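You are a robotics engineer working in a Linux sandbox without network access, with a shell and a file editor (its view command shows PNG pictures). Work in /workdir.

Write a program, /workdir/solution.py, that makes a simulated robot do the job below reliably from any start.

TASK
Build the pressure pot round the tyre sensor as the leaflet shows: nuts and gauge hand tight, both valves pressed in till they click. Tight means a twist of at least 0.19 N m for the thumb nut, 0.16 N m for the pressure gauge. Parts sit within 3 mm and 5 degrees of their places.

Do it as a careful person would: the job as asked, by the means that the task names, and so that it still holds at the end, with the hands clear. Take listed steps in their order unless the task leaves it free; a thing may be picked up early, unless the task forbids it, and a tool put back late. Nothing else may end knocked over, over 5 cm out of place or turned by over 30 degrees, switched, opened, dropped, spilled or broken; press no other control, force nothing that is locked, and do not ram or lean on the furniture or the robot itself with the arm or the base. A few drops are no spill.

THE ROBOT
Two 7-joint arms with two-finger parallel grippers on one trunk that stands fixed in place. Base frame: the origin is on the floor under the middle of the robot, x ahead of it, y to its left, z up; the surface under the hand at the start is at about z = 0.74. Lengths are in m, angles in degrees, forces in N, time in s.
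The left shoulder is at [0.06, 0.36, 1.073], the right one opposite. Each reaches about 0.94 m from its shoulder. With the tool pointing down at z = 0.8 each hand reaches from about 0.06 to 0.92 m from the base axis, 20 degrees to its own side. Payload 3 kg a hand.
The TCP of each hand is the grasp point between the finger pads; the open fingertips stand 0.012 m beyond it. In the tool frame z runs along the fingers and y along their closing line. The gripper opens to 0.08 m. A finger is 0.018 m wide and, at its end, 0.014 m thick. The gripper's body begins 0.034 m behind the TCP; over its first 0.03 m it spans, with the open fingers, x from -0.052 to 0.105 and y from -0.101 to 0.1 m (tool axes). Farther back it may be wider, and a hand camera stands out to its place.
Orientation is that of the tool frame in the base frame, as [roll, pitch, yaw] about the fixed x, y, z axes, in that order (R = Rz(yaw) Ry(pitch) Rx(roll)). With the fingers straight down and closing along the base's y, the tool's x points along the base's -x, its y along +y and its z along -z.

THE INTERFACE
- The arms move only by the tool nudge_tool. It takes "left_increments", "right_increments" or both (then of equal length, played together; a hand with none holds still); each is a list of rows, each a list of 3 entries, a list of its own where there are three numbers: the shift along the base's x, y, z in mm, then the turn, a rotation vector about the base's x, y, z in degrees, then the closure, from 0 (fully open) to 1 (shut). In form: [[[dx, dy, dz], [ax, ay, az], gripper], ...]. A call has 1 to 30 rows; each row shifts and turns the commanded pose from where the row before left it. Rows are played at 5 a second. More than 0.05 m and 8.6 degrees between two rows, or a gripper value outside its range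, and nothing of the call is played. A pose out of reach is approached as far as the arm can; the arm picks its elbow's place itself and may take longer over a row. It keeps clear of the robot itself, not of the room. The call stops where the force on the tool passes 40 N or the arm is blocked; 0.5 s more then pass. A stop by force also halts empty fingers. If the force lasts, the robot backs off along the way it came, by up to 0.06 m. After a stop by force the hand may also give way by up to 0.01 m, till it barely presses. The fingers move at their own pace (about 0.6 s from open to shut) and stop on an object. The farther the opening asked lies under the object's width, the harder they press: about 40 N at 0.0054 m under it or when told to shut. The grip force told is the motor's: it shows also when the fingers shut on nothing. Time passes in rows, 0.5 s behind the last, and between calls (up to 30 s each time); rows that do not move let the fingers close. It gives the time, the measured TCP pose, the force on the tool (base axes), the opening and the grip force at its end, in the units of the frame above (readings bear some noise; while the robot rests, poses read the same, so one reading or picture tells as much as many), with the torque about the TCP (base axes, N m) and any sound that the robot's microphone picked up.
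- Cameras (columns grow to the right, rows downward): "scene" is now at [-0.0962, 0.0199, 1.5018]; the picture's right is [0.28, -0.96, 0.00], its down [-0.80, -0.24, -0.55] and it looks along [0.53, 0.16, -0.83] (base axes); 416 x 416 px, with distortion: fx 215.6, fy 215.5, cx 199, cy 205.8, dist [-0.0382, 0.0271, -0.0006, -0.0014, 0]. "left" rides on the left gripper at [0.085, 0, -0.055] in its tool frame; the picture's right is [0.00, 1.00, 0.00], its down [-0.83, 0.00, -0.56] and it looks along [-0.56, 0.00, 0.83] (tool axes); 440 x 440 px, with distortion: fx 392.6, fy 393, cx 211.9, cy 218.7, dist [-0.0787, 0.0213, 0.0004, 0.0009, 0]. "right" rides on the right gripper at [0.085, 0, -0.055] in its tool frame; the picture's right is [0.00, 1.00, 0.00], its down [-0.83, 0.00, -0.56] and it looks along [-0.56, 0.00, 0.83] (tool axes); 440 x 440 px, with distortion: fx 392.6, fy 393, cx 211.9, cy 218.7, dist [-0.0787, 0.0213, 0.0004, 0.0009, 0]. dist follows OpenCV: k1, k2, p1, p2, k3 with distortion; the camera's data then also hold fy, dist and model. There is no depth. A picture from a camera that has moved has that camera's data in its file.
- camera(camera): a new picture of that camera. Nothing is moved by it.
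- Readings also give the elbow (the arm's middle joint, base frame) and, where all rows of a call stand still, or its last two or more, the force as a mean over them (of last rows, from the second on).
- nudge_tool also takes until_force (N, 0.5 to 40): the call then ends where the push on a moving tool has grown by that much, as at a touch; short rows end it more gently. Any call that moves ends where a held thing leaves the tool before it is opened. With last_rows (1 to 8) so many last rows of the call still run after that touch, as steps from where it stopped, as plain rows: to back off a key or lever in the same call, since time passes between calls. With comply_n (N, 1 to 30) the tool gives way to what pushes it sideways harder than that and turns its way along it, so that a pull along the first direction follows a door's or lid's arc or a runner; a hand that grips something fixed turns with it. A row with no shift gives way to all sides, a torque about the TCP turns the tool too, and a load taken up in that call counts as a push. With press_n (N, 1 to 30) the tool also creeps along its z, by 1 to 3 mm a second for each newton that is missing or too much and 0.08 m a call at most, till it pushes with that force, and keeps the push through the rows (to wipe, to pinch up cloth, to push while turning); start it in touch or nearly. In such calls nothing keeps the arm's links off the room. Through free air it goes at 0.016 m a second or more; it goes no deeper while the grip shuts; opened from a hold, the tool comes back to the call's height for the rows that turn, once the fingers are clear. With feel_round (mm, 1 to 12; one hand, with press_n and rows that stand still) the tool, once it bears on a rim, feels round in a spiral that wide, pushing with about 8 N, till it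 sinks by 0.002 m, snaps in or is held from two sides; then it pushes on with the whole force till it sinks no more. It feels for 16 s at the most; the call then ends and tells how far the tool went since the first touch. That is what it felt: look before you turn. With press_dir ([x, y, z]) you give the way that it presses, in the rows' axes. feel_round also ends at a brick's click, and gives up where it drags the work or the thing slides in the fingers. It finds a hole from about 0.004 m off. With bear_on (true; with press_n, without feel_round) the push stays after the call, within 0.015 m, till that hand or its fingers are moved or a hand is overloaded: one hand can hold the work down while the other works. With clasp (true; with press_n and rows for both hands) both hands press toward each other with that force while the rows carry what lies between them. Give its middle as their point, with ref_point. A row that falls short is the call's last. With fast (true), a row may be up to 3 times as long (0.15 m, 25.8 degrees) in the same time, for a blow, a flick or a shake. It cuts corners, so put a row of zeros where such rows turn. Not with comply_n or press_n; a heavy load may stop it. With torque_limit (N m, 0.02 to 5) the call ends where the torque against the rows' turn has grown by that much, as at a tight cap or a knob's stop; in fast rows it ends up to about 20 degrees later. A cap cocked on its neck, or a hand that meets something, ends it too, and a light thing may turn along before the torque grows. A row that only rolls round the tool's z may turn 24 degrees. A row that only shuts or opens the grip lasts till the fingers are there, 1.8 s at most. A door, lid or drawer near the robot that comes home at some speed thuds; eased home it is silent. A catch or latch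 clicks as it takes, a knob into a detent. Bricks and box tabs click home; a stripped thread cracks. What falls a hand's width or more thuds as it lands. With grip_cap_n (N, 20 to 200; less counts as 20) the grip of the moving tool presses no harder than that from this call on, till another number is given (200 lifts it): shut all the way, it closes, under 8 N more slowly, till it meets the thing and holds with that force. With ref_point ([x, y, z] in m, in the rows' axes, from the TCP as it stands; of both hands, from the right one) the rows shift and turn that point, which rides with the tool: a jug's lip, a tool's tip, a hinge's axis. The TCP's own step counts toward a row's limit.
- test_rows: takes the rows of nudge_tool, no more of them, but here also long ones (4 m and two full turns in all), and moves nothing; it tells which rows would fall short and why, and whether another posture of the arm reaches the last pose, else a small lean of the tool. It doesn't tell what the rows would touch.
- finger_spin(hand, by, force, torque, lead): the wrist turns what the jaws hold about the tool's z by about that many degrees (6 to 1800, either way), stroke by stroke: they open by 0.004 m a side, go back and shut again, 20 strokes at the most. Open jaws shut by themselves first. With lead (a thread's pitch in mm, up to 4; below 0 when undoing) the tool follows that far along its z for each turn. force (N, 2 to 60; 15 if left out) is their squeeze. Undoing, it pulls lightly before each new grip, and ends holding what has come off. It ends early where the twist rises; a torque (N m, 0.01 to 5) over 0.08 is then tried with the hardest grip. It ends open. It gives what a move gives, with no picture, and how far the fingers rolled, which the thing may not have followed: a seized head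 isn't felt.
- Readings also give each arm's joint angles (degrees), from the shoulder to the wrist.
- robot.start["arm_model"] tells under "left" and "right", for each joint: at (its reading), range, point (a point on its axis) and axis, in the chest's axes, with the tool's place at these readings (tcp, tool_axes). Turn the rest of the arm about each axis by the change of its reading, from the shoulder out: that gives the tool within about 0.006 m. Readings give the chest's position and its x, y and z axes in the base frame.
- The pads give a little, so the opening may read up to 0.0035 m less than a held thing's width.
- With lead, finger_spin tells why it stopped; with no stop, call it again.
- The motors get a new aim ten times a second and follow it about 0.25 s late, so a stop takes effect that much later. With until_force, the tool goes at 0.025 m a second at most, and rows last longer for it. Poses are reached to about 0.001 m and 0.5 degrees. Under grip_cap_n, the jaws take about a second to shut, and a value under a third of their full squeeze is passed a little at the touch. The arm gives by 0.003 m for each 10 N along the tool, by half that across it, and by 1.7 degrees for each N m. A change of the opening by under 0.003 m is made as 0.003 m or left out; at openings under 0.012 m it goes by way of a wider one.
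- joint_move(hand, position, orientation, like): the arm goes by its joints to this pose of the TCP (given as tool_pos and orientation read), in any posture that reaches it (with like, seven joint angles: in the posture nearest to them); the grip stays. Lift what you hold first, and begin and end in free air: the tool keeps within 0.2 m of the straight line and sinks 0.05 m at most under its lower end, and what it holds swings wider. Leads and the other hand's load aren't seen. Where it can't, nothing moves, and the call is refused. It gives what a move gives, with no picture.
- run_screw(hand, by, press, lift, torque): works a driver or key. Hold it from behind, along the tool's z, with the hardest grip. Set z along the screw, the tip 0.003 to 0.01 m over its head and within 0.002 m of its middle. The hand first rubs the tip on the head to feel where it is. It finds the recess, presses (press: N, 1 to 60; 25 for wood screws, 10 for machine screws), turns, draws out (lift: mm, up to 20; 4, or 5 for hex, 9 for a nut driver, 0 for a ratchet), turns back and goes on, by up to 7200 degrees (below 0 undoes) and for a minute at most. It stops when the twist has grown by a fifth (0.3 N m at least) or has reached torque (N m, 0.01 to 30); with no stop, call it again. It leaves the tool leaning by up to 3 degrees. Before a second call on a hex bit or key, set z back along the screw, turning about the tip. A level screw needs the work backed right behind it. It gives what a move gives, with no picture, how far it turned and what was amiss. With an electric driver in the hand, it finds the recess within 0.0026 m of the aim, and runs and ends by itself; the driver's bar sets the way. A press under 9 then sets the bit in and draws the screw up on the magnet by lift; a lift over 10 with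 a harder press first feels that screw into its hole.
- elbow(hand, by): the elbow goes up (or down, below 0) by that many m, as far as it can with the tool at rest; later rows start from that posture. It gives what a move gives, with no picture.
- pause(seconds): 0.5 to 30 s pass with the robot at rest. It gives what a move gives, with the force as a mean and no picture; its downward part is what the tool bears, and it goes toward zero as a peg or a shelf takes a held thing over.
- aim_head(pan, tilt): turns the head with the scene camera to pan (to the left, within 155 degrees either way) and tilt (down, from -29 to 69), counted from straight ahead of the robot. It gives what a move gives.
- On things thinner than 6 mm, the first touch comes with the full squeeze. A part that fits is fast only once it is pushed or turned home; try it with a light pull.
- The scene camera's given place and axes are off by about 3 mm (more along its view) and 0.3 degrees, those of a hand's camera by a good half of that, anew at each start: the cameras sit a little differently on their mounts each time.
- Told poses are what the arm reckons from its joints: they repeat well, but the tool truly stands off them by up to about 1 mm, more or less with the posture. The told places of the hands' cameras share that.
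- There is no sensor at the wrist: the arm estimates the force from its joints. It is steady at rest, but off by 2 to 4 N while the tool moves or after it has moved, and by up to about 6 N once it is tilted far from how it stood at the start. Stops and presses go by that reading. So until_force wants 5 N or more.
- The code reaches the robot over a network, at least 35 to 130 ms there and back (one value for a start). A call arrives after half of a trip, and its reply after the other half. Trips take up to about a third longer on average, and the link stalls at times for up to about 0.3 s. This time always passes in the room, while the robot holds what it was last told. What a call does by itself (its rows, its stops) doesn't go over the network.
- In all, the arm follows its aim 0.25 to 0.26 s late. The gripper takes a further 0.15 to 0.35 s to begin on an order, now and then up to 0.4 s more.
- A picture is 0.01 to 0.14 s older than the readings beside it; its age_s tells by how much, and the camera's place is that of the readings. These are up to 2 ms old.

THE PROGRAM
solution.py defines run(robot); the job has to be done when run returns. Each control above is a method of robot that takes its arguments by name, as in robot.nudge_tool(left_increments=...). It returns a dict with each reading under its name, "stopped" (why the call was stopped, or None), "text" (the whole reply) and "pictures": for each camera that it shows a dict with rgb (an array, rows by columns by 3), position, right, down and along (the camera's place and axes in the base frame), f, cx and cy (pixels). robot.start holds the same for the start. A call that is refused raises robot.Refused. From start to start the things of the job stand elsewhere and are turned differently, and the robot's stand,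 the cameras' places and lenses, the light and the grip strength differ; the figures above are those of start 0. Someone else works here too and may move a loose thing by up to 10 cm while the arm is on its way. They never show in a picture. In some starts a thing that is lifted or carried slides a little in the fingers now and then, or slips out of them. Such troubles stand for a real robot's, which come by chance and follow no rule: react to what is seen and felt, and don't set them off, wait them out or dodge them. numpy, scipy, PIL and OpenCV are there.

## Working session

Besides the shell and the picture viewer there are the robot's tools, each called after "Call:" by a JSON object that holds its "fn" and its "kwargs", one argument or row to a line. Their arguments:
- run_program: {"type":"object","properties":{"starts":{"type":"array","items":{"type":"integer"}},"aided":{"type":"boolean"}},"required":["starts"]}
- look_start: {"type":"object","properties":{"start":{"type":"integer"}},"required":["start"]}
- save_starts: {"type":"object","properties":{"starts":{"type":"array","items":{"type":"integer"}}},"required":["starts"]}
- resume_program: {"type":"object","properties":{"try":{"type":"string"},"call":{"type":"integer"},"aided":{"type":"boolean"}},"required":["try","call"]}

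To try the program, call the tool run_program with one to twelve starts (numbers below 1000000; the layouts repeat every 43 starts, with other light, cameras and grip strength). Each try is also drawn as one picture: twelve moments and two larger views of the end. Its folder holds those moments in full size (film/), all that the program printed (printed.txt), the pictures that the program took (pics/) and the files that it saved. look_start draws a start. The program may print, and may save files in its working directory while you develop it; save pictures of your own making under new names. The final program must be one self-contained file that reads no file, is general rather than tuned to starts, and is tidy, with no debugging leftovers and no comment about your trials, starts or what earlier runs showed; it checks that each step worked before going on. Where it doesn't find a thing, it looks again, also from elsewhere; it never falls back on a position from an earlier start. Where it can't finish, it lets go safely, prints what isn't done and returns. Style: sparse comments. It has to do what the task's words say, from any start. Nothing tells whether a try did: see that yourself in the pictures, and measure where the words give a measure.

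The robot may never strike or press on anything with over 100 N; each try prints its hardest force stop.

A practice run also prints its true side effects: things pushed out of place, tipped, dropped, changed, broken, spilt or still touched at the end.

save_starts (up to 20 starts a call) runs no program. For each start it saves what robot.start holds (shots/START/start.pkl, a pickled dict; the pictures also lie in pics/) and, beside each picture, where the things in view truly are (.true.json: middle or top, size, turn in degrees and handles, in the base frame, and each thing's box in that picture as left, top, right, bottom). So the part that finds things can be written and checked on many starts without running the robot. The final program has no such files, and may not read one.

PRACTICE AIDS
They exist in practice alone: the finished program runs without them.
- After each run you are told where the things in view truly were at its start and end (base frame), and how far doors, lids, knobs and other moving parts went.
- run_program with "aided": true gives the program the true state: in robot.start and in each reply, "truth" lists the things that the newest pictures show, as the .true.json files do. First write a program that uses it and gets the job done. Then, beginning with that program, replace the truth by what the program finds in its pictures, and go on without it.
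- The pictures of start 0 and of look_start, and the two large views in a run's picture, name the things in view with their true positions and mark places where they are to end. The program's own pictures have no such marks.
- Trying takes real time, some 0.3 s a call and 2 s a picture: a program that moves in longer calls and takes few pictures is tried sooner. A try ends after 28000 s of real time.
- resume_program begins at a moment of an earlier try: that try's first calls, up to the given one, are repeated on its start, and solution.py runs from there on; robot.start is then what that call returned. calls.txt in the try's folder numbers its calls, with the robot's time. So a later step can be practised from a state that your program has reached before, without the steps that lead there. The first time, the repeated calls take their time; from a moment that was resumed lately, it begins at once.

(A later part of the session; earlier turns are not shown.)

```bash
cd /workdir; wc -l src/*; cat src/i_job.py
```

```text
  235 src/a_geom.py
   66 src/b_models.py
  157 src/c_vision.py
  285 src/d_detect.py
  220 src/e_arm.py
  226 src/f_plan.py
  117 src/g_find.py
  265 src/h_handle.py
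  378 src/i_job.py
   14 src/j_run.py
 1963 total
TIGHT = {"nut": 0.28, "gauge": 0.25}


class Fitter(Handler):
    """Brings parts to their seats on the base."""

    @property
    def base(self):
        return self.world.all("base")[0]

    @property
    def fitted(self):
        return [thing for thing in self.world.things if thing.seat is not None]

    def move_base(self, T):
        self.base.T = T
        for thing in self.fitted:
            thing.T = T @ thing.seat

    def sight_base(self, views):
        """Correct the base's pose from these views; tells whether they bear it out."""
        lids = [thing for thing in self.fitted if thing.kind == "lid"]
        middle = pose(MIDDLES["base"])
        shape = placed(self.base.shape + [piece for lid in lids for piece in placed(lid.shape, lid.seat)], inv(middle))
        T, share = fit(views, shape, self.base.T @ middle, [2, 2, 0.4, 0.05, 0.05, 1], (4, 2, 1.2, 0.8),
                       self.world.bodies([self.base, *lids]), 2.0)
        log("base", r1(share, 2), six(inv(self.base.T) @ T @ inv(middle)))  #D
        if share > 0.45:
            self.move_base(T @ inv(middle))
        return share > 0.45

    def over(self, arm, seat, height):
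        return shifted(self.base.T @ seat @ inv(arm.hold), height * Z)

    def height(self, arm, seat):
        """How far the held thing is over its seat."""
        return float((arm.tool @ arm.hold)[2, 3] - (self.base.T @ seat)[2, 3])

    def bring(self, thing, seat, entry, drop=0.0):
        """Fetch a thing and hold it lined up just over the height at which it meets the pot."""
        goal = shifted(self.base.T @ seat, drop * Z)
        arm = self.fetch(thing, goal)
        cost = self.rate_spins(arm, thing, goal, arm.grasp, arm.grasp.width + 6, 25)
        if not np.isfinite(cost.min()):
            raise Unreachable(f"the {thing.kind} cannot be fitted in this hold")
        seat = seat @ pose(R=SPINS[thing.kind][cost.argmin()])
        if thing.kind in ("nut", "gauge"):
            seat = seat @ pose(R=turn(Z, 280 - arm.chain.roll_room(arm.easiest(self.over(arm, seat, entry)))[0]))
        if thing.kind == "lid":
            T = self.over(arm, seat, entry + 50)
            aside = shifted(T, -70 * T[:3, 0])
            if np.isfinite(self.strain(arm, aside[None])[0]):
                self.travel(arm, aside)
                self.survey_grip(arm, True)
        self.travel(arm, self.over(arm, seat, entry + 10))
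        self.survey_grip(arm, thing.kind != "lid")
        arm.line(self.over(arm, seat, entry + 3))
        self.survey_grip(arm, thing.kind != "lid")
        arm.trim(self.over(arm, seat, entry + 3))
        return arm, seat

    def survey_grip(self, arm, with_base):
        view, before = arm.picture(), arm.hold
        share = self.study_grip(arm, view)
        log("grip", r1(share, 2), six(arm.hold @ inv(before)), r1(arm.opening))  #D
        view.covers = view.covers + [(arm.held.shape, view.tool @ arm.hold)]
        if with_base and not self.sight_base([view]):
            raise Trouble("the base is not where it was")
        snap(f"{self.step:02d}_{int(self.link.state['time_s'])}", view, [self.base.body, *[t.body for t in self.fitted], (arm.held.shape, view.tool @ arm.hold)])  #D

    def lower(self, arm, seat, height, force=7, stride=1.5):
        """Lower the held thing straight down to this height or a touch; gives the height that it got to."""
        touched = arm.guarded(shifted(arm.aim, (height - self.height(arm, seat)) * Z), force, stride)
        log("lower", touched, r1(apply(inv(self.base.T @ seat), (arm.tool @ arm.hold)[:3, 3])), r1(arm.reading("force")))  #D
        return self.height(arm, seat)

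    def feel_in(self, arm, width=3, force=8):
        reply = arm.play([arm.aim], press_n=force, feel_round=width, press_dir=[0, 0, -1])
        log("feel", news(reply))  #D

    def slide_on(self, arm, seat, entry, height):
        """Get the held thing past its entry and down to this height over its seat."""
        for attempt in range(3):
            if attempt:
                self.feel_in(arm)
            if self.lower(arm, seat, height) < (entry + height) / 2:
                return
        raise Trouble(f"the {arm.held.kind} does not go in")

    def let_go(self, arm, seat):
        thing = arm.held
        self.release(arm, arm.grasp.width + 7)
        thing.seat, thing.T = seat, self.base.T @ seat

    def inspect(self, thing, arm):
        """Look how a fitted thing lies; gives its pose against its seat."""
        views = self.two_views(thing, arm)
        self.sight_base(views)
        due, covers = self.base.T @ thing.seat, self.world.bodies([thing])
        found = [refit(thing.kind, shifted(due, lift * Z), views, [1.5, 1.5, 2, 2, 2, 2], covers, (4, 3, 2, 1.2, 0.8)) for lift in (0, 4, 8)]
        thing.T, share = max(found, key=lambda fitted: fitted[1])
        log("inspect", r1(share, 2), six(inv(due) @ thing.T), versus(thing))  #D
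        snap(f"{self.step:02d}_in", views[0], [thing.body, *covers])  #D
        if share < LEAST_EDGES[thing.kind]:
            seat, thing.seat = thing.seat, None
            self.measure(thing)
            thing.seat = seat
        return inv(due) @ thing.T

    def check_seat(self, thing, arm):
        """Make sure that a thing sits in its place; one that only stands proud is pressed down."""
        off = self.inspect(thing, arm)
        if thing.kind in ("seal", "tube", "lid") and np.linalg.norm(off[:2, 3]) < 4 and 1.8 < off[2, 3] < 16:
            self.tamp(thing)
            off = self.inspect(thing, None)
        turned = np.linalg.norm(rotvec(off[:3, :3])) if thing.kind == "sensor" else angle(off[:3, 2], Z)
        if thing.kind == "washer" and np.linalg.norm(off[:2, 3]) < 3.5 and off[2, 3] > -4:
            off, turned = np.eye(4), 0
        if np.linalg.norm(off[:2, 3]) > 2.8 or abs(off[2, 3]) > 2.2 or turned > 4:
            thing.seat = None
            raise Trouble(f"the {thing.kind} does not sit in its place")
        thing.seat = thing.seat @ off

    def tamp(self, thing):
        """Press on a round thing where it stands highest."""
        top, radius = (LID_PLATE, 45) if thing.kind == "lid" else (SEAL_HEIGHT if thing.kind == "seal" else TUBE_HEIGHT, 52)
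        points = apply(thing.T, [radius * heading(a) + top * Z for a in range(0, 360, 15)])
        level = max(apply(self.base.T @ thing.seat, top * Z)[2] - 1, BOARD_Z + DISC_TOP + 1)
        arm, T = self.fingertip_pose(points[np.argsort(-points[:, 2])[:7]], 0, self.fitted[2:])
        self.travel(arm, shifted(T, 25 * Z))
        arm.grip(0)
        arm.line(shifted(T, 5 * Z))
        arm.guarded(shifted(T, (level + TIP - T[2, 3]) * Z), 9, 1.5)
        arm.line(shifted(T, 30 * Z), 8)
        arm.grip(80)

    def fingertip_pose(self, points, depth, skip):
        """A hand and its pose for pushing down on one of these points with shut fingers."""
        poses = np.array([leaning(point, TIP, lean, roll) for point in points for lean in (0, 10, -10) for roll in range(0, 360, 15)])
        options = [(self.rate(arm, np.array([shifted(T, -depth * Z) for T in poses]), 0, skip) + 200 * (1 + poses[:, 2, 2])
                    + np.linalg.norm(arm.aim[:2, 3] - points[0][:2]) / 300, arm) for arm in self.arms]
        cost, arm = min(options, key=lambda option: option[0].min())
        if not np.isfinite(cost.min()):
            raise Unreachable("there is no way to press there")
        return arm, poses[cost.argmin()]


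class Builder(Fitter):
    """The steps of the leaflet."""

    step = 0

    def fit_valve(self, valve, seat):
        if valve.seat is None:
            self.stand_valve(valve, seat)
        self.press_home(valve)

    def stand_valve(self, valve, seat):
        arm, seat = self.bring(valve, seat, SOCKET_TOP - seat[2, 3])
        self.lower(arm, seat, 3)
        for _ in range(2):
            self.feel_in(arm, 2.5, 13)
            self.survey_grip(arm, False)
            log("depth", r1(self.height(arm, seat)))  #D
            if self.height(arm, seat) < 7:
                return self.let_go(arm, seat)
        raise Trouble(f"the {valve.kind} does not go into its socket")

    def press_home(self, valve):
        """Push a valve that stands in its socket with shut fingers, bringing it upright on the way."""
        length = 2 * MIDDLES[valve.kind]
        top = apply(valve.T, length)
        arm, T = self.fingertip_pose([top], 2, [valve])
        self.travel(arm, shifted(T, 25 * Z))
        view = arm.picture()
        self.sight_base([view])
        T = shifted(T, apply(valve.T, length) - top)
        pivot = pose(2 * Z)
        stance, share = fit([view], placed(valve.shape, inv(pivot)), shifted(valve.T, 5.5 * Z) @ pivot, [0.3, 0.3, 0.8, 4, 4, 0],
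                            (6, 4, 2, 1.2, 0.8), [self.base.body], 2)
        lean = (apply(stance @ inv(pivot), length) - apply(valve.T, length)) * [1, 1, 0]
        log("lean", r1(share, 2), r1(lean), six(inv(valve.T) @ stance @ inv(pivot)))  #D
        snap(f"{self.step:02d}_lean", view, [self.base.body, (valve.shape, stance @ inv(pivot))])  #D
        if share < 0.35:
            valve.seat = None
            raise Gone(f"the {valve.kind} does not stand in its socket")
        arm.grip(0)
        arm.line(shifted(T, lean + 12 * Z))
        arm.trim(shifted(T, lean + 12 * Z))
        heard, slack = len(self.link.sounds), arm.reading("force")[2]
        arm.guarded(shifted(arm.aim, -14 * Z), 6, 1.5)
        log("touch", r1((arm.tool - T)[:3, 3]), r1(arm.reading("force")))  #D
        arm.play(between(arm.aim, shifted(arm.aim, -3 * Z), 1))
        sways = [1.8 * heading(a) for a in range(0, 720, 120)]
        aside = np.zeros(3)
        for _ in range(20):
            push = arm.reading("force")[2] - slack
            if push > 29:
                if not sways:
                    break
                aside = sways.pop()
            drift = (T[:3, 3] + aside - arm.tool[:3, 3]) * [1, 1, 0]
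            reply = arm.play(between(arm.aim, shifted(arm.aim, np.clip(0.8 * drift, -2, 2) - np.clip((32 - push) / 3, 0, 2.5) * Z), 1.2))
            if reply["stopped"] or self.link.sounds[heard:] or arm.tool[2, 3] < T[2, 3] - 4:
                break
        log("push", _, r1(push), len(sways), r1((arm.tool - T)[:3, 3]), r1(arm.reading("force")))  #D
        proud = arm.tool[2, 3] - T[2, 3]
        arm.line(shifted(T, 30 * Z), 8)
        arm.grip(80)
        if not (abs(proud) < 2 or self.link.sounds[heard:] and abs(proud) < 3.5):
            raise Trouble(f"the {valve.kind} did not click")

    def fit_sensor(self, sensor, seat):
        arm, seat = self.bring(sensor, seat, 7, 0.5)
        self.slide_on(arm, seat, 6, 0.8)
        self.let_go(arm, seat)
        self.check_seat(sensor, arm)

    def fit_ring(self, ring, seat):
        entry = ROD_TOP - seat[2, 3]
        drop = DISC_TOP - PLATE_TOP - 1 if seat[2, 3] < PLATE_TOP + 1 else 0.3
        arm, seat = self.bring(ring, seat, entry, drop)
        near = max(drop, DISC_TOP - seat[2, 3]) + 4
        self.lower(arm, seat, near, 7, 4)
        self.survey_grip(arm, True)
        arm.trim(self.over(arm, seat, near))
        self.lower(arm, seat, drop - 3)
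        self.let_go(arm, seat)
        self.check_seat(ring, arm)

    def fit_on_rods(self, thing, seat):
        entry = ROD_TOP - seat[2, 3]
        arm, seat = self.bring(thing, seat, entry, 2 if thing.kind == "lid" else 6)
        self.slide_on(arm, seat, entry, -1 if thing.kind == "lid" else max(2, TIP + 1 - arm.hold[2, 3]))
        self.let_go(arm, seat)
        self.check_seat(thing, arm)

    def fit_screwed(self, thing, seat):
        if thing.seat is None:
            self.run_down(self.start_thread(thing, seat), thing, seat)
        if thing.kind == "gauge":
            self.tighten(thing, seat)
        elif all(nut.seat is not None for nut in self.world.all("nut")) and len(self.world.all("nut")) == COUNTS["nut"]:
            for nut in self.world.all("nut"):
                self.tighten(nut, pose(nut.seat[:3, 3] * [1, 1, 0] + seat[2, 3] * Z))

    def start_thread(self, thing, seat):
        """Set a nut or the gauge on its thread and give it its first turn."""
        entry = (ROD_TOP if thing.kind == "nut" else LID_LEVEL + LID_TOP) - seat[2, 3]
        arm, seat = self.bring(thing, seat, entry)
        if self.lower(arm, seat, 2) > entry - (4 if thing.kind == "nut" else 0.5):
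            self.feel_in(arm, 2.5, 5)
        for _ in range(4):
            if arm.chain.roll_room(arm.joints)[0] < 80:
                break
            if arm.play([arm.aim @ pose(R=turn(Z, 21 * k)) for k in (1, 2, 3)], press_n=5)["stopped"]:
                break
            log("roll", r1(apply(inv(self.base.T @ seat), (arm.tool @ arm.hold)[:3, 3])), r1(arm.reading("force")), r1(arm.opening))  #D
        before = self.height(arm, seat)
        caught = arm.guarded(shifted(arm.aim, 6 * Z), 6, 1.5)
        log("pull", caught, r1(before), r1(self.height(arm, seat)), r1(arm.reading("force")))  #D
        if before > entry - (2.5 if thing.kind == "nut" else -1.5) or not caught or self.height(arm, seat) > before + 2.5:
            raise Trouble(f"the {thing.kind} does not take to its thread")
        arm.play([arm.aim], press_n=2)
        thing.seat, arm.held = shifted(seat, self.height(arm, seat) * Z), None
        thing.T = self.base.T @ thing.seat
        self.world.things.append(thing)
        return arm

    def run_down(self, arm, thing, seat):
        """Turn the thing between the fingers until it is tight; gives how far the last call turned it."""
        for _ in range(10):
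            level = arm.tool[2, 3]
            reply = self.link.call("finger_spin", hand=arm.name, by=1800, lead=1.0, torque=TIGHT[thing.kind])
            arm.aim, arm.closure = arm.tool, 1 - arm.opening / 80
            thing.seat = shifted(thing.seat, (arm.tool[2, 3] - level) * Z)
            thing.T = self.base.T @ thing.seat
            log("spin", r1((thing.seat - seat)[2, 3]), r1(apply(inv(thing.T), arm.tool[:3, 3])), r1(arm.reading("force")), news(reply))  #D
            if reply["stopped"] or thing.seat[2, 3] < seat[2, 3] - 4:
                break
        self.release(arm, min(arm.opening + 4, 80))
        if "torque" not in (reply["stopped"] or ""):
            raise Trouble(f"the {thing.kind} does not come tight: {reply['stopped']}")
        return reply["fingers rolled"]

    def tighten(self, thing, seat):
        """See that a thing is down on its seat and try it again with the full twist."""
        for _ in range(3):
            off = self.inspect(thing, None)
            rise = thing.seat[2, 3] + off[2, 3] - seat[2, 3]
            if np.linalg.norm(off[:2, 3]) > 3 or angle(off[:3, 2], Z) > 8:
                thing.seat = None
                raise Trouble(f"the {thing.kind} is not on its thread")
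            thing.seat = shifted(seat, rise * Z)
            thing.T = self.base.T @ thing.seat
            plan = min((self.plan_take(arm, thing, thing.T, HOLDS[thing.kind][0]) for arm in self.arms),
                       key=lambda plan: plan.cost + gap(plan.arm.aim[:3, 3], thing.centre) / 300)
            if not np.isfinite(plan.cost):
                raise Unreachable(f"there is no way to turn the {thing.kind}")
            arm, tool = plan.arm, pose(R=plan.spin) @ plan.hold.tool
            self.travel(arm, ahead(thing.T @ tool, -STANDOFF / 2))
            self.sight_base([arm.picture()])
            arm.grip(plan.hold.gape)
            if arm.guarded(thing.T @ tool, 9):
                raise Trouble(f"the fingers met something on the way to the {thing.kind}")
            arm.trim(thing.T @ tool, 0.5, 2)
            if self.run_down(arm, thing, seat) < 45 and abs(rise) < 2.5:
                return
        raise Trouble(f"the {thing.kind} does not come down on its seat")

    def steps(self):
        top = LID_LEVEL + LID_PLATE
        return [*[(self.fit_valve, kind, place - VALVE_STEM * Z) for kind, place in SOCKETS.items()],
                (self.fit_sensor, "sensor", (-6, 0, DISC_TOP)),
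                (self.fit_ring, "seal", PLATE_TOP * Z),
                (self.fit_ring, "tube", (PLATE_TOP + SEAL_HEIGHT) * Z),
                (self.fit_ring, "seal", (LID_LEVEL - SEAL_HEIGHT) * Z),
                (self.fit_on_rods, "lid", LID_LEVEL * Z),
                *[(self.fit_on_rods, "washer", rod + top * Z) for rod in RODS],
                *[(self.fit_screwed, "nut", rod + (top + WASHER_HEIGHT) * Z) for rod in RODS],
                (self.fit_screwed, "gauge", (LID_LEVEL + LID_TOP - GAUGE_STEM) * Z)]

    def build(self):
        for method, kind, place in self.steps()[self.step:]:
            log("STEP", self.step, kind)  #D
            keep(self, "step")  #D
            self.see_through(method, self.loose(kind), pose(place))
            self.step += 1

    def withdraw(self):
        """Put down whatever is held and take the hands away."""
        for arm in self.arms:
            with contextlib.suppress(Trouble):
                arm.aim = arm.tool
                self.lift_clear(arm)
                if arm.held:
                    self.put_away(arm)
        for arm in self.arms:
            with contextlib.suppress(Trouble):
                self.park(arm)

    def see_through(self, method, thing, seat):
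        for attempt in range(6):
            try:
                if attempt:
                    self.recover(thing, attempt)
                return method(thing, seat)
            except Trouble as trouble:
                print(f"{thing.kind}: {trouble}")
                log("TROUBLE", where(trouble))  #D
        raise Trouble(f"the {thing.kind} could not be fitted")

    def recover(self, thing, attempt):
        """Get the hands clear and find out how things stand."""
        lost = False
        for arm in self.arms:
            arm.aim = arm.tool
            if arm.held and not arm.grasp.fits(arm.opening):
                self.release(arm, min(arm.opening + 8, 80))
                lost = True
            self.lift_clear(arm)
        if lost:
            thing.T = resting(thing.kind, np.eye(3), thing.centre, self.world)
            self.find_again(thing)
        self.check_base()
        if self.holder(thing) and attempt % 2 == 0:
            self.put_away(self.holder(thing))

    def lift_clear(self, arm):
        lowest = min(arm.aim[2, 3], (arm.aim @ arm.hold)[2, 3] if arm.held else np.inf)
        if lowest < BOARD_Z + ROD_TOP + 30:
            arm.line(shifted(arm.aim, (BOARD_Z + ROD_TOP + 30 - lowest) * Z), 8)

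    def check_base(self):
        arm = next((arm for arm in self.arms if arm.held), None)
        if not self.sight_base(self.two_views(self.base, arm)):
            self.measure(self.base, arm)
            self.move_base(self.base.T)
```

```bash
cd /workdir; cat src/h_handle.py
```

```text
class Hold:
    """A way to grip a thing: the tool's pose in the thing's frame, and the jaws' width on it and before."""

    def __init__(self, tool, width, play, cost=0.0, squeeze=200, skims=False):
        self.tool, self.width, self.gape, self.cost = tool, width, width + play, cost
        self.squeeze, self.skims = squeeze, skims

    def fits(self, opening):
        return self.width - 4.5 < opening < self.width + 2


def leaning(point, depth, lean=0.0, roll=0.0):
    """The tool leaning about its closing line, with the point this deep between the pads."""
    return ahead(pose(point, turn(Z, roll) @ turn(Y, lean) @ DOWN), -depth)


def side_holds(height, width, leans, depths):
    return [Hold(leaning(height * Z, depth, lean), width, play, min(abs(lean), 90) / 45 + depth / 8 + (14 - play) / 6)
            for lean in leans for depth in depths for play in (14, 6)]


def end_holds(length):
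    across = np.array([Y, Z, X]).T
    return [Hold(ahead(pose(length / 2 * Z, across @ turn(Z, roll)), -depth), length, 10, depth / 3) for roll in (0, 180) for depth in (8, 10.5)]


def wall_holds(radius, height, width):
    return [Hold(leaning([0, radius, height], TIP, roll=roll), width, 12) for roll in (0, 180)]


VALVE_LEANS = (0, 20, -20, 50, 57, 63, 69, 76, 90, -50)
ODD_LEANS = (-65, -90, 110, -110, 135, -135, 155, -155, 180)
HOLDS = {
    "safety valve": side_holds(30, 19.7, VALVE_LEANS, (4, 7.5)),
    "filler valve": side_holds(23.5, 17.6, VALVE_LEANS, (4, 7.5)),
    "sensor": [Hold(leaning([x, 0, 7], TIP, lean, roll), 66.2, 13, abs(lean) / 20 + abs(x) / 5)
               for x in (0, 4, 6, 7.5) for lean in (0, 12, -12) for roll in (0, 180)],
    "seal": wall_holds(52.35, 1.5, 8.1),
    "tube": wall_holds(51.45, TUBE_HEIGHT - 13, 6.1),
    "lid": [Hold(leaning([0, 0, LID_PLATE + 4], TIP, roll=roll), 32, 16) for roll in range(0, 120, 15)],
    "washer": [Hold(leaning([0, 0, -4.5], TIP), 17.6, 10, squeeze=20), Hold(leaning([0, 0, 0.6], TIP), 17.6, 10, 3, 20, skims=True)],
    "nut": [Hold(leaning([0, 0, 5], TIP), 25.2, play, (14 - play) / 6) for play in (14, 6)],
    "gauge": [Hold(leaning([0, 0, 23], TIP), 50.4, 16)],
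}
# Holds that only serve to put a thing down again in a better way.
LOOSE_HOLDS = {
    "safety valve": side_holds(28, 19.7, ODD_LEANS, (4, 7.5)) + side_holds(17, 15.7, (-90, 90), (7.5,))
    + side_holds(0, 6.8, (-90, 90), (8.5,)) + end_holds(37.7),
    "filler valve": side_holds(21, 17.6, ODD_LEANS, (4, 7.5)) + side_holds(13, 17.6, (-90, 90), (7.5,))
    + side_holds(41, 7.2, (-90, 90), (7.5,)) + end_holds(47.7),
    "nut": side_holds(10, 25.2, [s * a for a in (12, 24, 36, 48, 62, 75, 90, 110, 130, 155, 180) for s in (1, -1)], (3, 6.5)),
    "gauge": side_holds(30, 50.4, (-90, -65, -50, -25, 25, 50, 65, 90), (2,)),
    "sensor": [Hold(leaning([0, y, 5], TIP, roll=roll), 29.2, 10, 1) for y in (-20, 20) for roll in (90, 270)],
}
SPINS = {kind: [turn(Z, a) for a in range(0, 360, step)]
         for kind, step in (dict.fromkeys(SHAPES, 15) | {"sensor": 360, "lid": 120, "seal": 6, "tube": 6}).items()}


def levelled(thing):
    """A round thing's pose, spun about its axis so that its y lies level."""
    axis = thing.T[:3, 2]
    if len(SPINS[thing.kind]) < 4 or angle(axis, Z) < 3:
        return thing.T
    y = unit(np.cross(Z, axis + 1e-6 * X))
    return pose(thing.T[:3, 3], np.array([np.cross(y, axis), y, axis]).T)


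def standing(kind, R, spot):
    """The pose of a thing that touches the surface at this spot in this attitude."""
    low = (np.vstack([apply(piece.at, piece.corners) for piece in SHAPES[kind]]) @ R.T)[:, 2].min()
    return pose(spot - (R @ MIDDLES[kind]) * [1, 1, 0] - low * Z, R)


class Plan:
    """Which hand takes a thing in which hold, turned how far about the thing's axis."""

    def __init__(self, cost=np.inf, arm=None, hold=None, spin=np.eye(3)):
        self.cost, self.arm, self.hold, self.spin = cost, arm, hold, spin


class Handler(Finder):
    """Picks things up and puts them down."""

    def holder(self, thing):
        return next((arm for arm in self.arms if arm.held is thing), None)

    def rate_spins(self, arm, thing, T, hold, opening, rise=0.0):
        """For each turn of a thing about its axis, the cost of holding it at this pose."""
        poses = np.array([T @ pose(R=R) @ hold.tool for R in SPINS[thing.kind]])
        return self.rate(arm, poses, opening, [thing], rise) + (abs(poses[:, 2, 1]) * 12) ** 2 / 3

    def plan_take(self, arm, thing, T, hold):
        cost = self.rate_spins(arm, thing, T, hold, hold.gape)
        return Plan(cost.min() + hold.cost, arm, hold, SPINS[thing.kind][cost.argmin()])

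    def plan_askew(self, thing, holds):
        """Grips a little off the thing's axes, for where the true ones have no room."""
        axis, plans = thing.T[:3, 2], []
        level = swing(axis, axis * [1, 1, 0]) if abs(axis[2]) < 0.35 else np.eye(3)
        for skew, spin in itertools.product((0, 10, -10), (0, 5, 10)):
            T = pose(thing.centre, turn(Z, skew) @ level) @ pose(-thing.centre) @ thing.T @ pose(R=turn(Z, spin))
            for plan in (self.plan_take(arm, thing, T, hold) for hold in holds for arm in self.arms):
                hold = copy.copy(plan.hold)
                hold.tool = inv(thing.T) @ T @ pose(R=plan.spin) @ hold.tool
                plans.append(Plan(plan.cost + abs(skew) / 10, plan.arm, hold))
        return plans

    def plan(self, thing, T, goal):
        """The cheapest way to take a thing from one pose to another in one grip."""
        best = Plan()
        for hold in sorted(HOLDS[thing.kind], key=lambda hold: hold.cost):
            for arm in self.arms:
                bias = (1.0 if thing.views and thing.views[0].arm is not arm else 0) - arm.side * T[1, 3] / 400 + 1.5
                if bias + hold.cost < best.cost:
                    plan = self.plan_take(arm, thing, T, hold)
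                    plan.cost += bias
                    if plan.cost < best.cost:
                        plan.cost += self.rate_spins(arm, thing, goal, hold, hold.width + 6, 25).min()
                        best = min(best, plan, key=lambda plan: plan.cost)
        return best

    def free_spots(self, thing):
        """Roomy places on the board, and on the lid once it is on."""
        world = self.world
        grid = apply(world.board, np.mgrid[-125:126:25, -350:351:25, :1].reshape(3, -1).T)
        bodies = [(BOARD[1:], world.board), (LEAFLET, world.leaflet)] + [other.body for other in world.things if other is not thing]
        room = np.minimum(distance(grid + 6 * Z, bodies), distance(grid + 60 * Z, bodies)) - RADII[thing.kind]
        merit = np.minimum(room, 70) - 0.12 * np.linalg.norm(grid[:, :2] - [480, 0], axis=1)
        spots = []
        for k in np.argsort(-merit):
            if room[k] > 12 and len(spots) < 3 and all(gap(grid[k], spot) > 110 for spot in spots):
                spots.append(grid[k])
        lids = [lid for lid in world.all("lid") if lid.seat is not None and thing.kind == "nut"]
        return spots + [apply(lid.T, 38 * heading(a) + LID_PLATE * Z) for lid in lids for a in (60, 180, 300)]

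    def plan_restage(self, thing, takes, goal=None):
        """The cheapest of these grips for laying a thing down where it can be taken for its goal, and its pose at letting go."""
        kind = thing.kind
        lying, drop = "valve" in kind, 6 if kind == "washer" else 0
        tips = (0, 12, -12, 24, -24) if lying or kind == "nut" else (0,)
        options = [(yaw, side, tip) for yaw in range(0, 360, 30) for side in ((90, -90) if lying else (0,)) for tip in tips]
        best, final, onward = Plan(), None, {}
        for number, spot in enumerate(self.free_spots(thing)):
            poses = np.array([standing(kind, turn(Z, yaw) @ turn(Y, side + tip), spot + drop * Z) for yaw, side, tip in options])
            for take in sorted(takes, key=lambda take: take.cost)[:30]:
                if not take.cost + 1 < best.cost:
                    break
                total = take.cost + number / 3 + self.rate(take.arm, poses @ take.hold.tool, take.hold.width + 6, [thing], 25)
                total += np.array([abs(tip) * (0.6 if spot[2] > BOARD_Z + 5 else 0.15) for _, _, tip in options])
                for k in np.argsort(total)[:6]:
                    if not total[k] + 1 < best.cost:
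                        break
                    yaw, side, _ = options[k]
                    key = number, (yaw + side) % 360 if lying or kind in ("sensor", "lid") else 0
                    if key not in onward:
                        laid = standing(kind, turn(Z, yaw) @ turn(Y, side), spot)
                        onward[key] = 1 if goal is None else self.plan(thing, laid, goal).cost
                    if total[k] + onward[key] < best.cost:
                        best, final = Plan(total[k] + onward[key], take.arm, take.hold, take.spin), poses[k]
        return best, final

    def fetch(self, thing, goal):
        """Get the thing into a hand so that it can be put at its goal."""
        for _ in range(8):
            if self.holder(thing):
                break
            try:
                self.measure(thing, self.plan(thing, levelled(thing), goal).arm)
                thing.T = levelled(thing)
                plan = self.plan(thing, thing.T, goal)
                if plan.cost > 9:
                    holds = HOLDS[thing.kind] + LOOSE_HOLDS.get(thing.kind, [])
                    takes = [self.plan_take(arm, thing, thing.T, hold) for hold in holds for arm in self.arms]
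                    detour, final = self.plan_restage(thing, takes, goal)
                    if not plan.arm and not detour.arm:
                        detour, final = self.plan_restage(thing, self.plan_askew(thing, holds), goal)
                    log("restage", r1(plan.cost), r1(detour.cost), six(thing.T))  #D
                    if detour.cost < plan.cost:
                        self.take(thing, detour)
                        self.set_down(detour.arm, final)
                        continue
                if not plan.arm:
                    raise Unreachable(f"there is no way to grip the {thing.kind}")
                self.take(thing, plan)
                log("fetched", plan.arm.name, r1(plan.cost), "open", r1(plan.arm.opening), six(plan.hold.tool))  #D
            except Gone as gone:
                print(gone)
                self.find_again(thing)
        if not self.holder(thing):
            raise Trouble(f"the {thing.kind} could not be picked up")
        return self.holder(thing)

    def put_away(self, arm):
        _, final = self.plan_restage(arm.held, [Plan(0, arm, arm.grasp)])
        if final is None:
            raise Unreachable(f"there is no place to put the {arm.held.kind} down")
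        self.set_down(arm, final)

    def set_down(self, arm, T):
        self.travel(arm, shifted(T @ inv(arm.hold), 20 * Z))
        self.study_grip(arm, arm.picture())
        goal = T @ inv(arm.hold)
        arm.line(shifted(goal, 6 * Z))
        arm.guarded(shifted(goal, -1.5 * Z), 5, 1.5)
        self.release(arm, arm.grasp.gape)

    def take(self, thing, plan):
        arm, hold = plan.arm, plan.hold
        thing.T = thing.T @ pose(R=plan.spin)
        if arm.closure:
            arm.grip(80)
        self.travel(arm, ahead(thing.T @ hold.tool, -STANDOFF))
        self.confirm(thing, arm.picture())
        goal = thing.T @ hold.tool
        arm.grip(hold.gape)
        arm.line(ahead(goal, -STANDOFF + 8))
        if not arm.guarded(goal, 9):
            arm.trim(goal, 0.5, 2)
        elif np.linalg.norm(arm.tool[:3, 3] - goal[:3, 3]) < 2.5:
            arm.play([ahead(arm.aim, -1)])
        else:
            self.release(arm, hold.gape)
            raise Gone(f"the fingers met something on the way to the {thing.kind}")
        if hold.skims and arm.guarded(ahead(arm.aim, 5), 5, 1):
            goal = ahead(goal, (inv(goal) @ arm.tool)[2, 3] - 0.6)
        miss = (inv(arm.tool) @ goal)[:3, 3]
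        arm.grip(0, grip_cap_n=hold.squeeze)
        if not hold.fits(arm.opening):
            self.release(arm, hold.gape)
            raise Gone(f"the fingers did not close on the {thing.kind}")
        self.world.things.remove(thing)
        arm.held, arm.hold, arm.grasp = thing, pose(miss * [1, 0, 1]) @ inv(hold.tool), hold
        arm.line(shifted(arm.aim, 30 * Z), 8)

    def release(self, arm, opening):
        """Let go and draw the hand back along its fingers."""
        thing, arm.held = arm.held, None
        if thing:
            thing.T, thing.views = arm.tool @ arm.hold, []
            self.world.things.append(thing)
        if arm.tool[2, 3] > arm.aim[2, 3] + 0.8:
            arm.play([pose(arm.tool[:3, 3], arm.aim[:3, :3])])
        arm.grip(opening)
        arm.line(ahead(arm.aim, -14), 7)
        arm.line(ahead(arm.aim, 14 - STANDOFF))
        arm.grip(80, grip_cap_n=200)

    def study_grip(self, arm, view):
        """Measure how the thing really lies between the pads, allowing for a slide; gives how sure that is."""
        local, kind = view.from_tool(), arm.held.kind
        pinch = pose((0, 0, 6))
        shape = placed(SHAPES[kind], inv(pinch) @ arm.hold)
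        spread = [1, 0.3, 1, 6 if kind == "washer" else 0.7, 3, 0.7]

        def settle(start):
            return fit([local], shape, start, spread, (6, 4, 2, 1.2, 0.8), spacing=2.5)

        T, share = settle(pinch)
        if share < 0.6:
            down = -view.tool[2, :3] * [1, 0, 1]
            slides = [pose(R=turn(Y, a)) for a in (-25, -15, -7, 7, 15, 25)] + [pose(d * down) for d in (-4, 4, 8)]
            slid = settle(max((settle(pinch @ slide) for slide in slides), key=lambda found: found[1])[0])
            T, share = slid if slid[1] > share + 0.08 else (T, share)
        arm.hold = T @ inv(pinch) @ arm.hold
        return share
```

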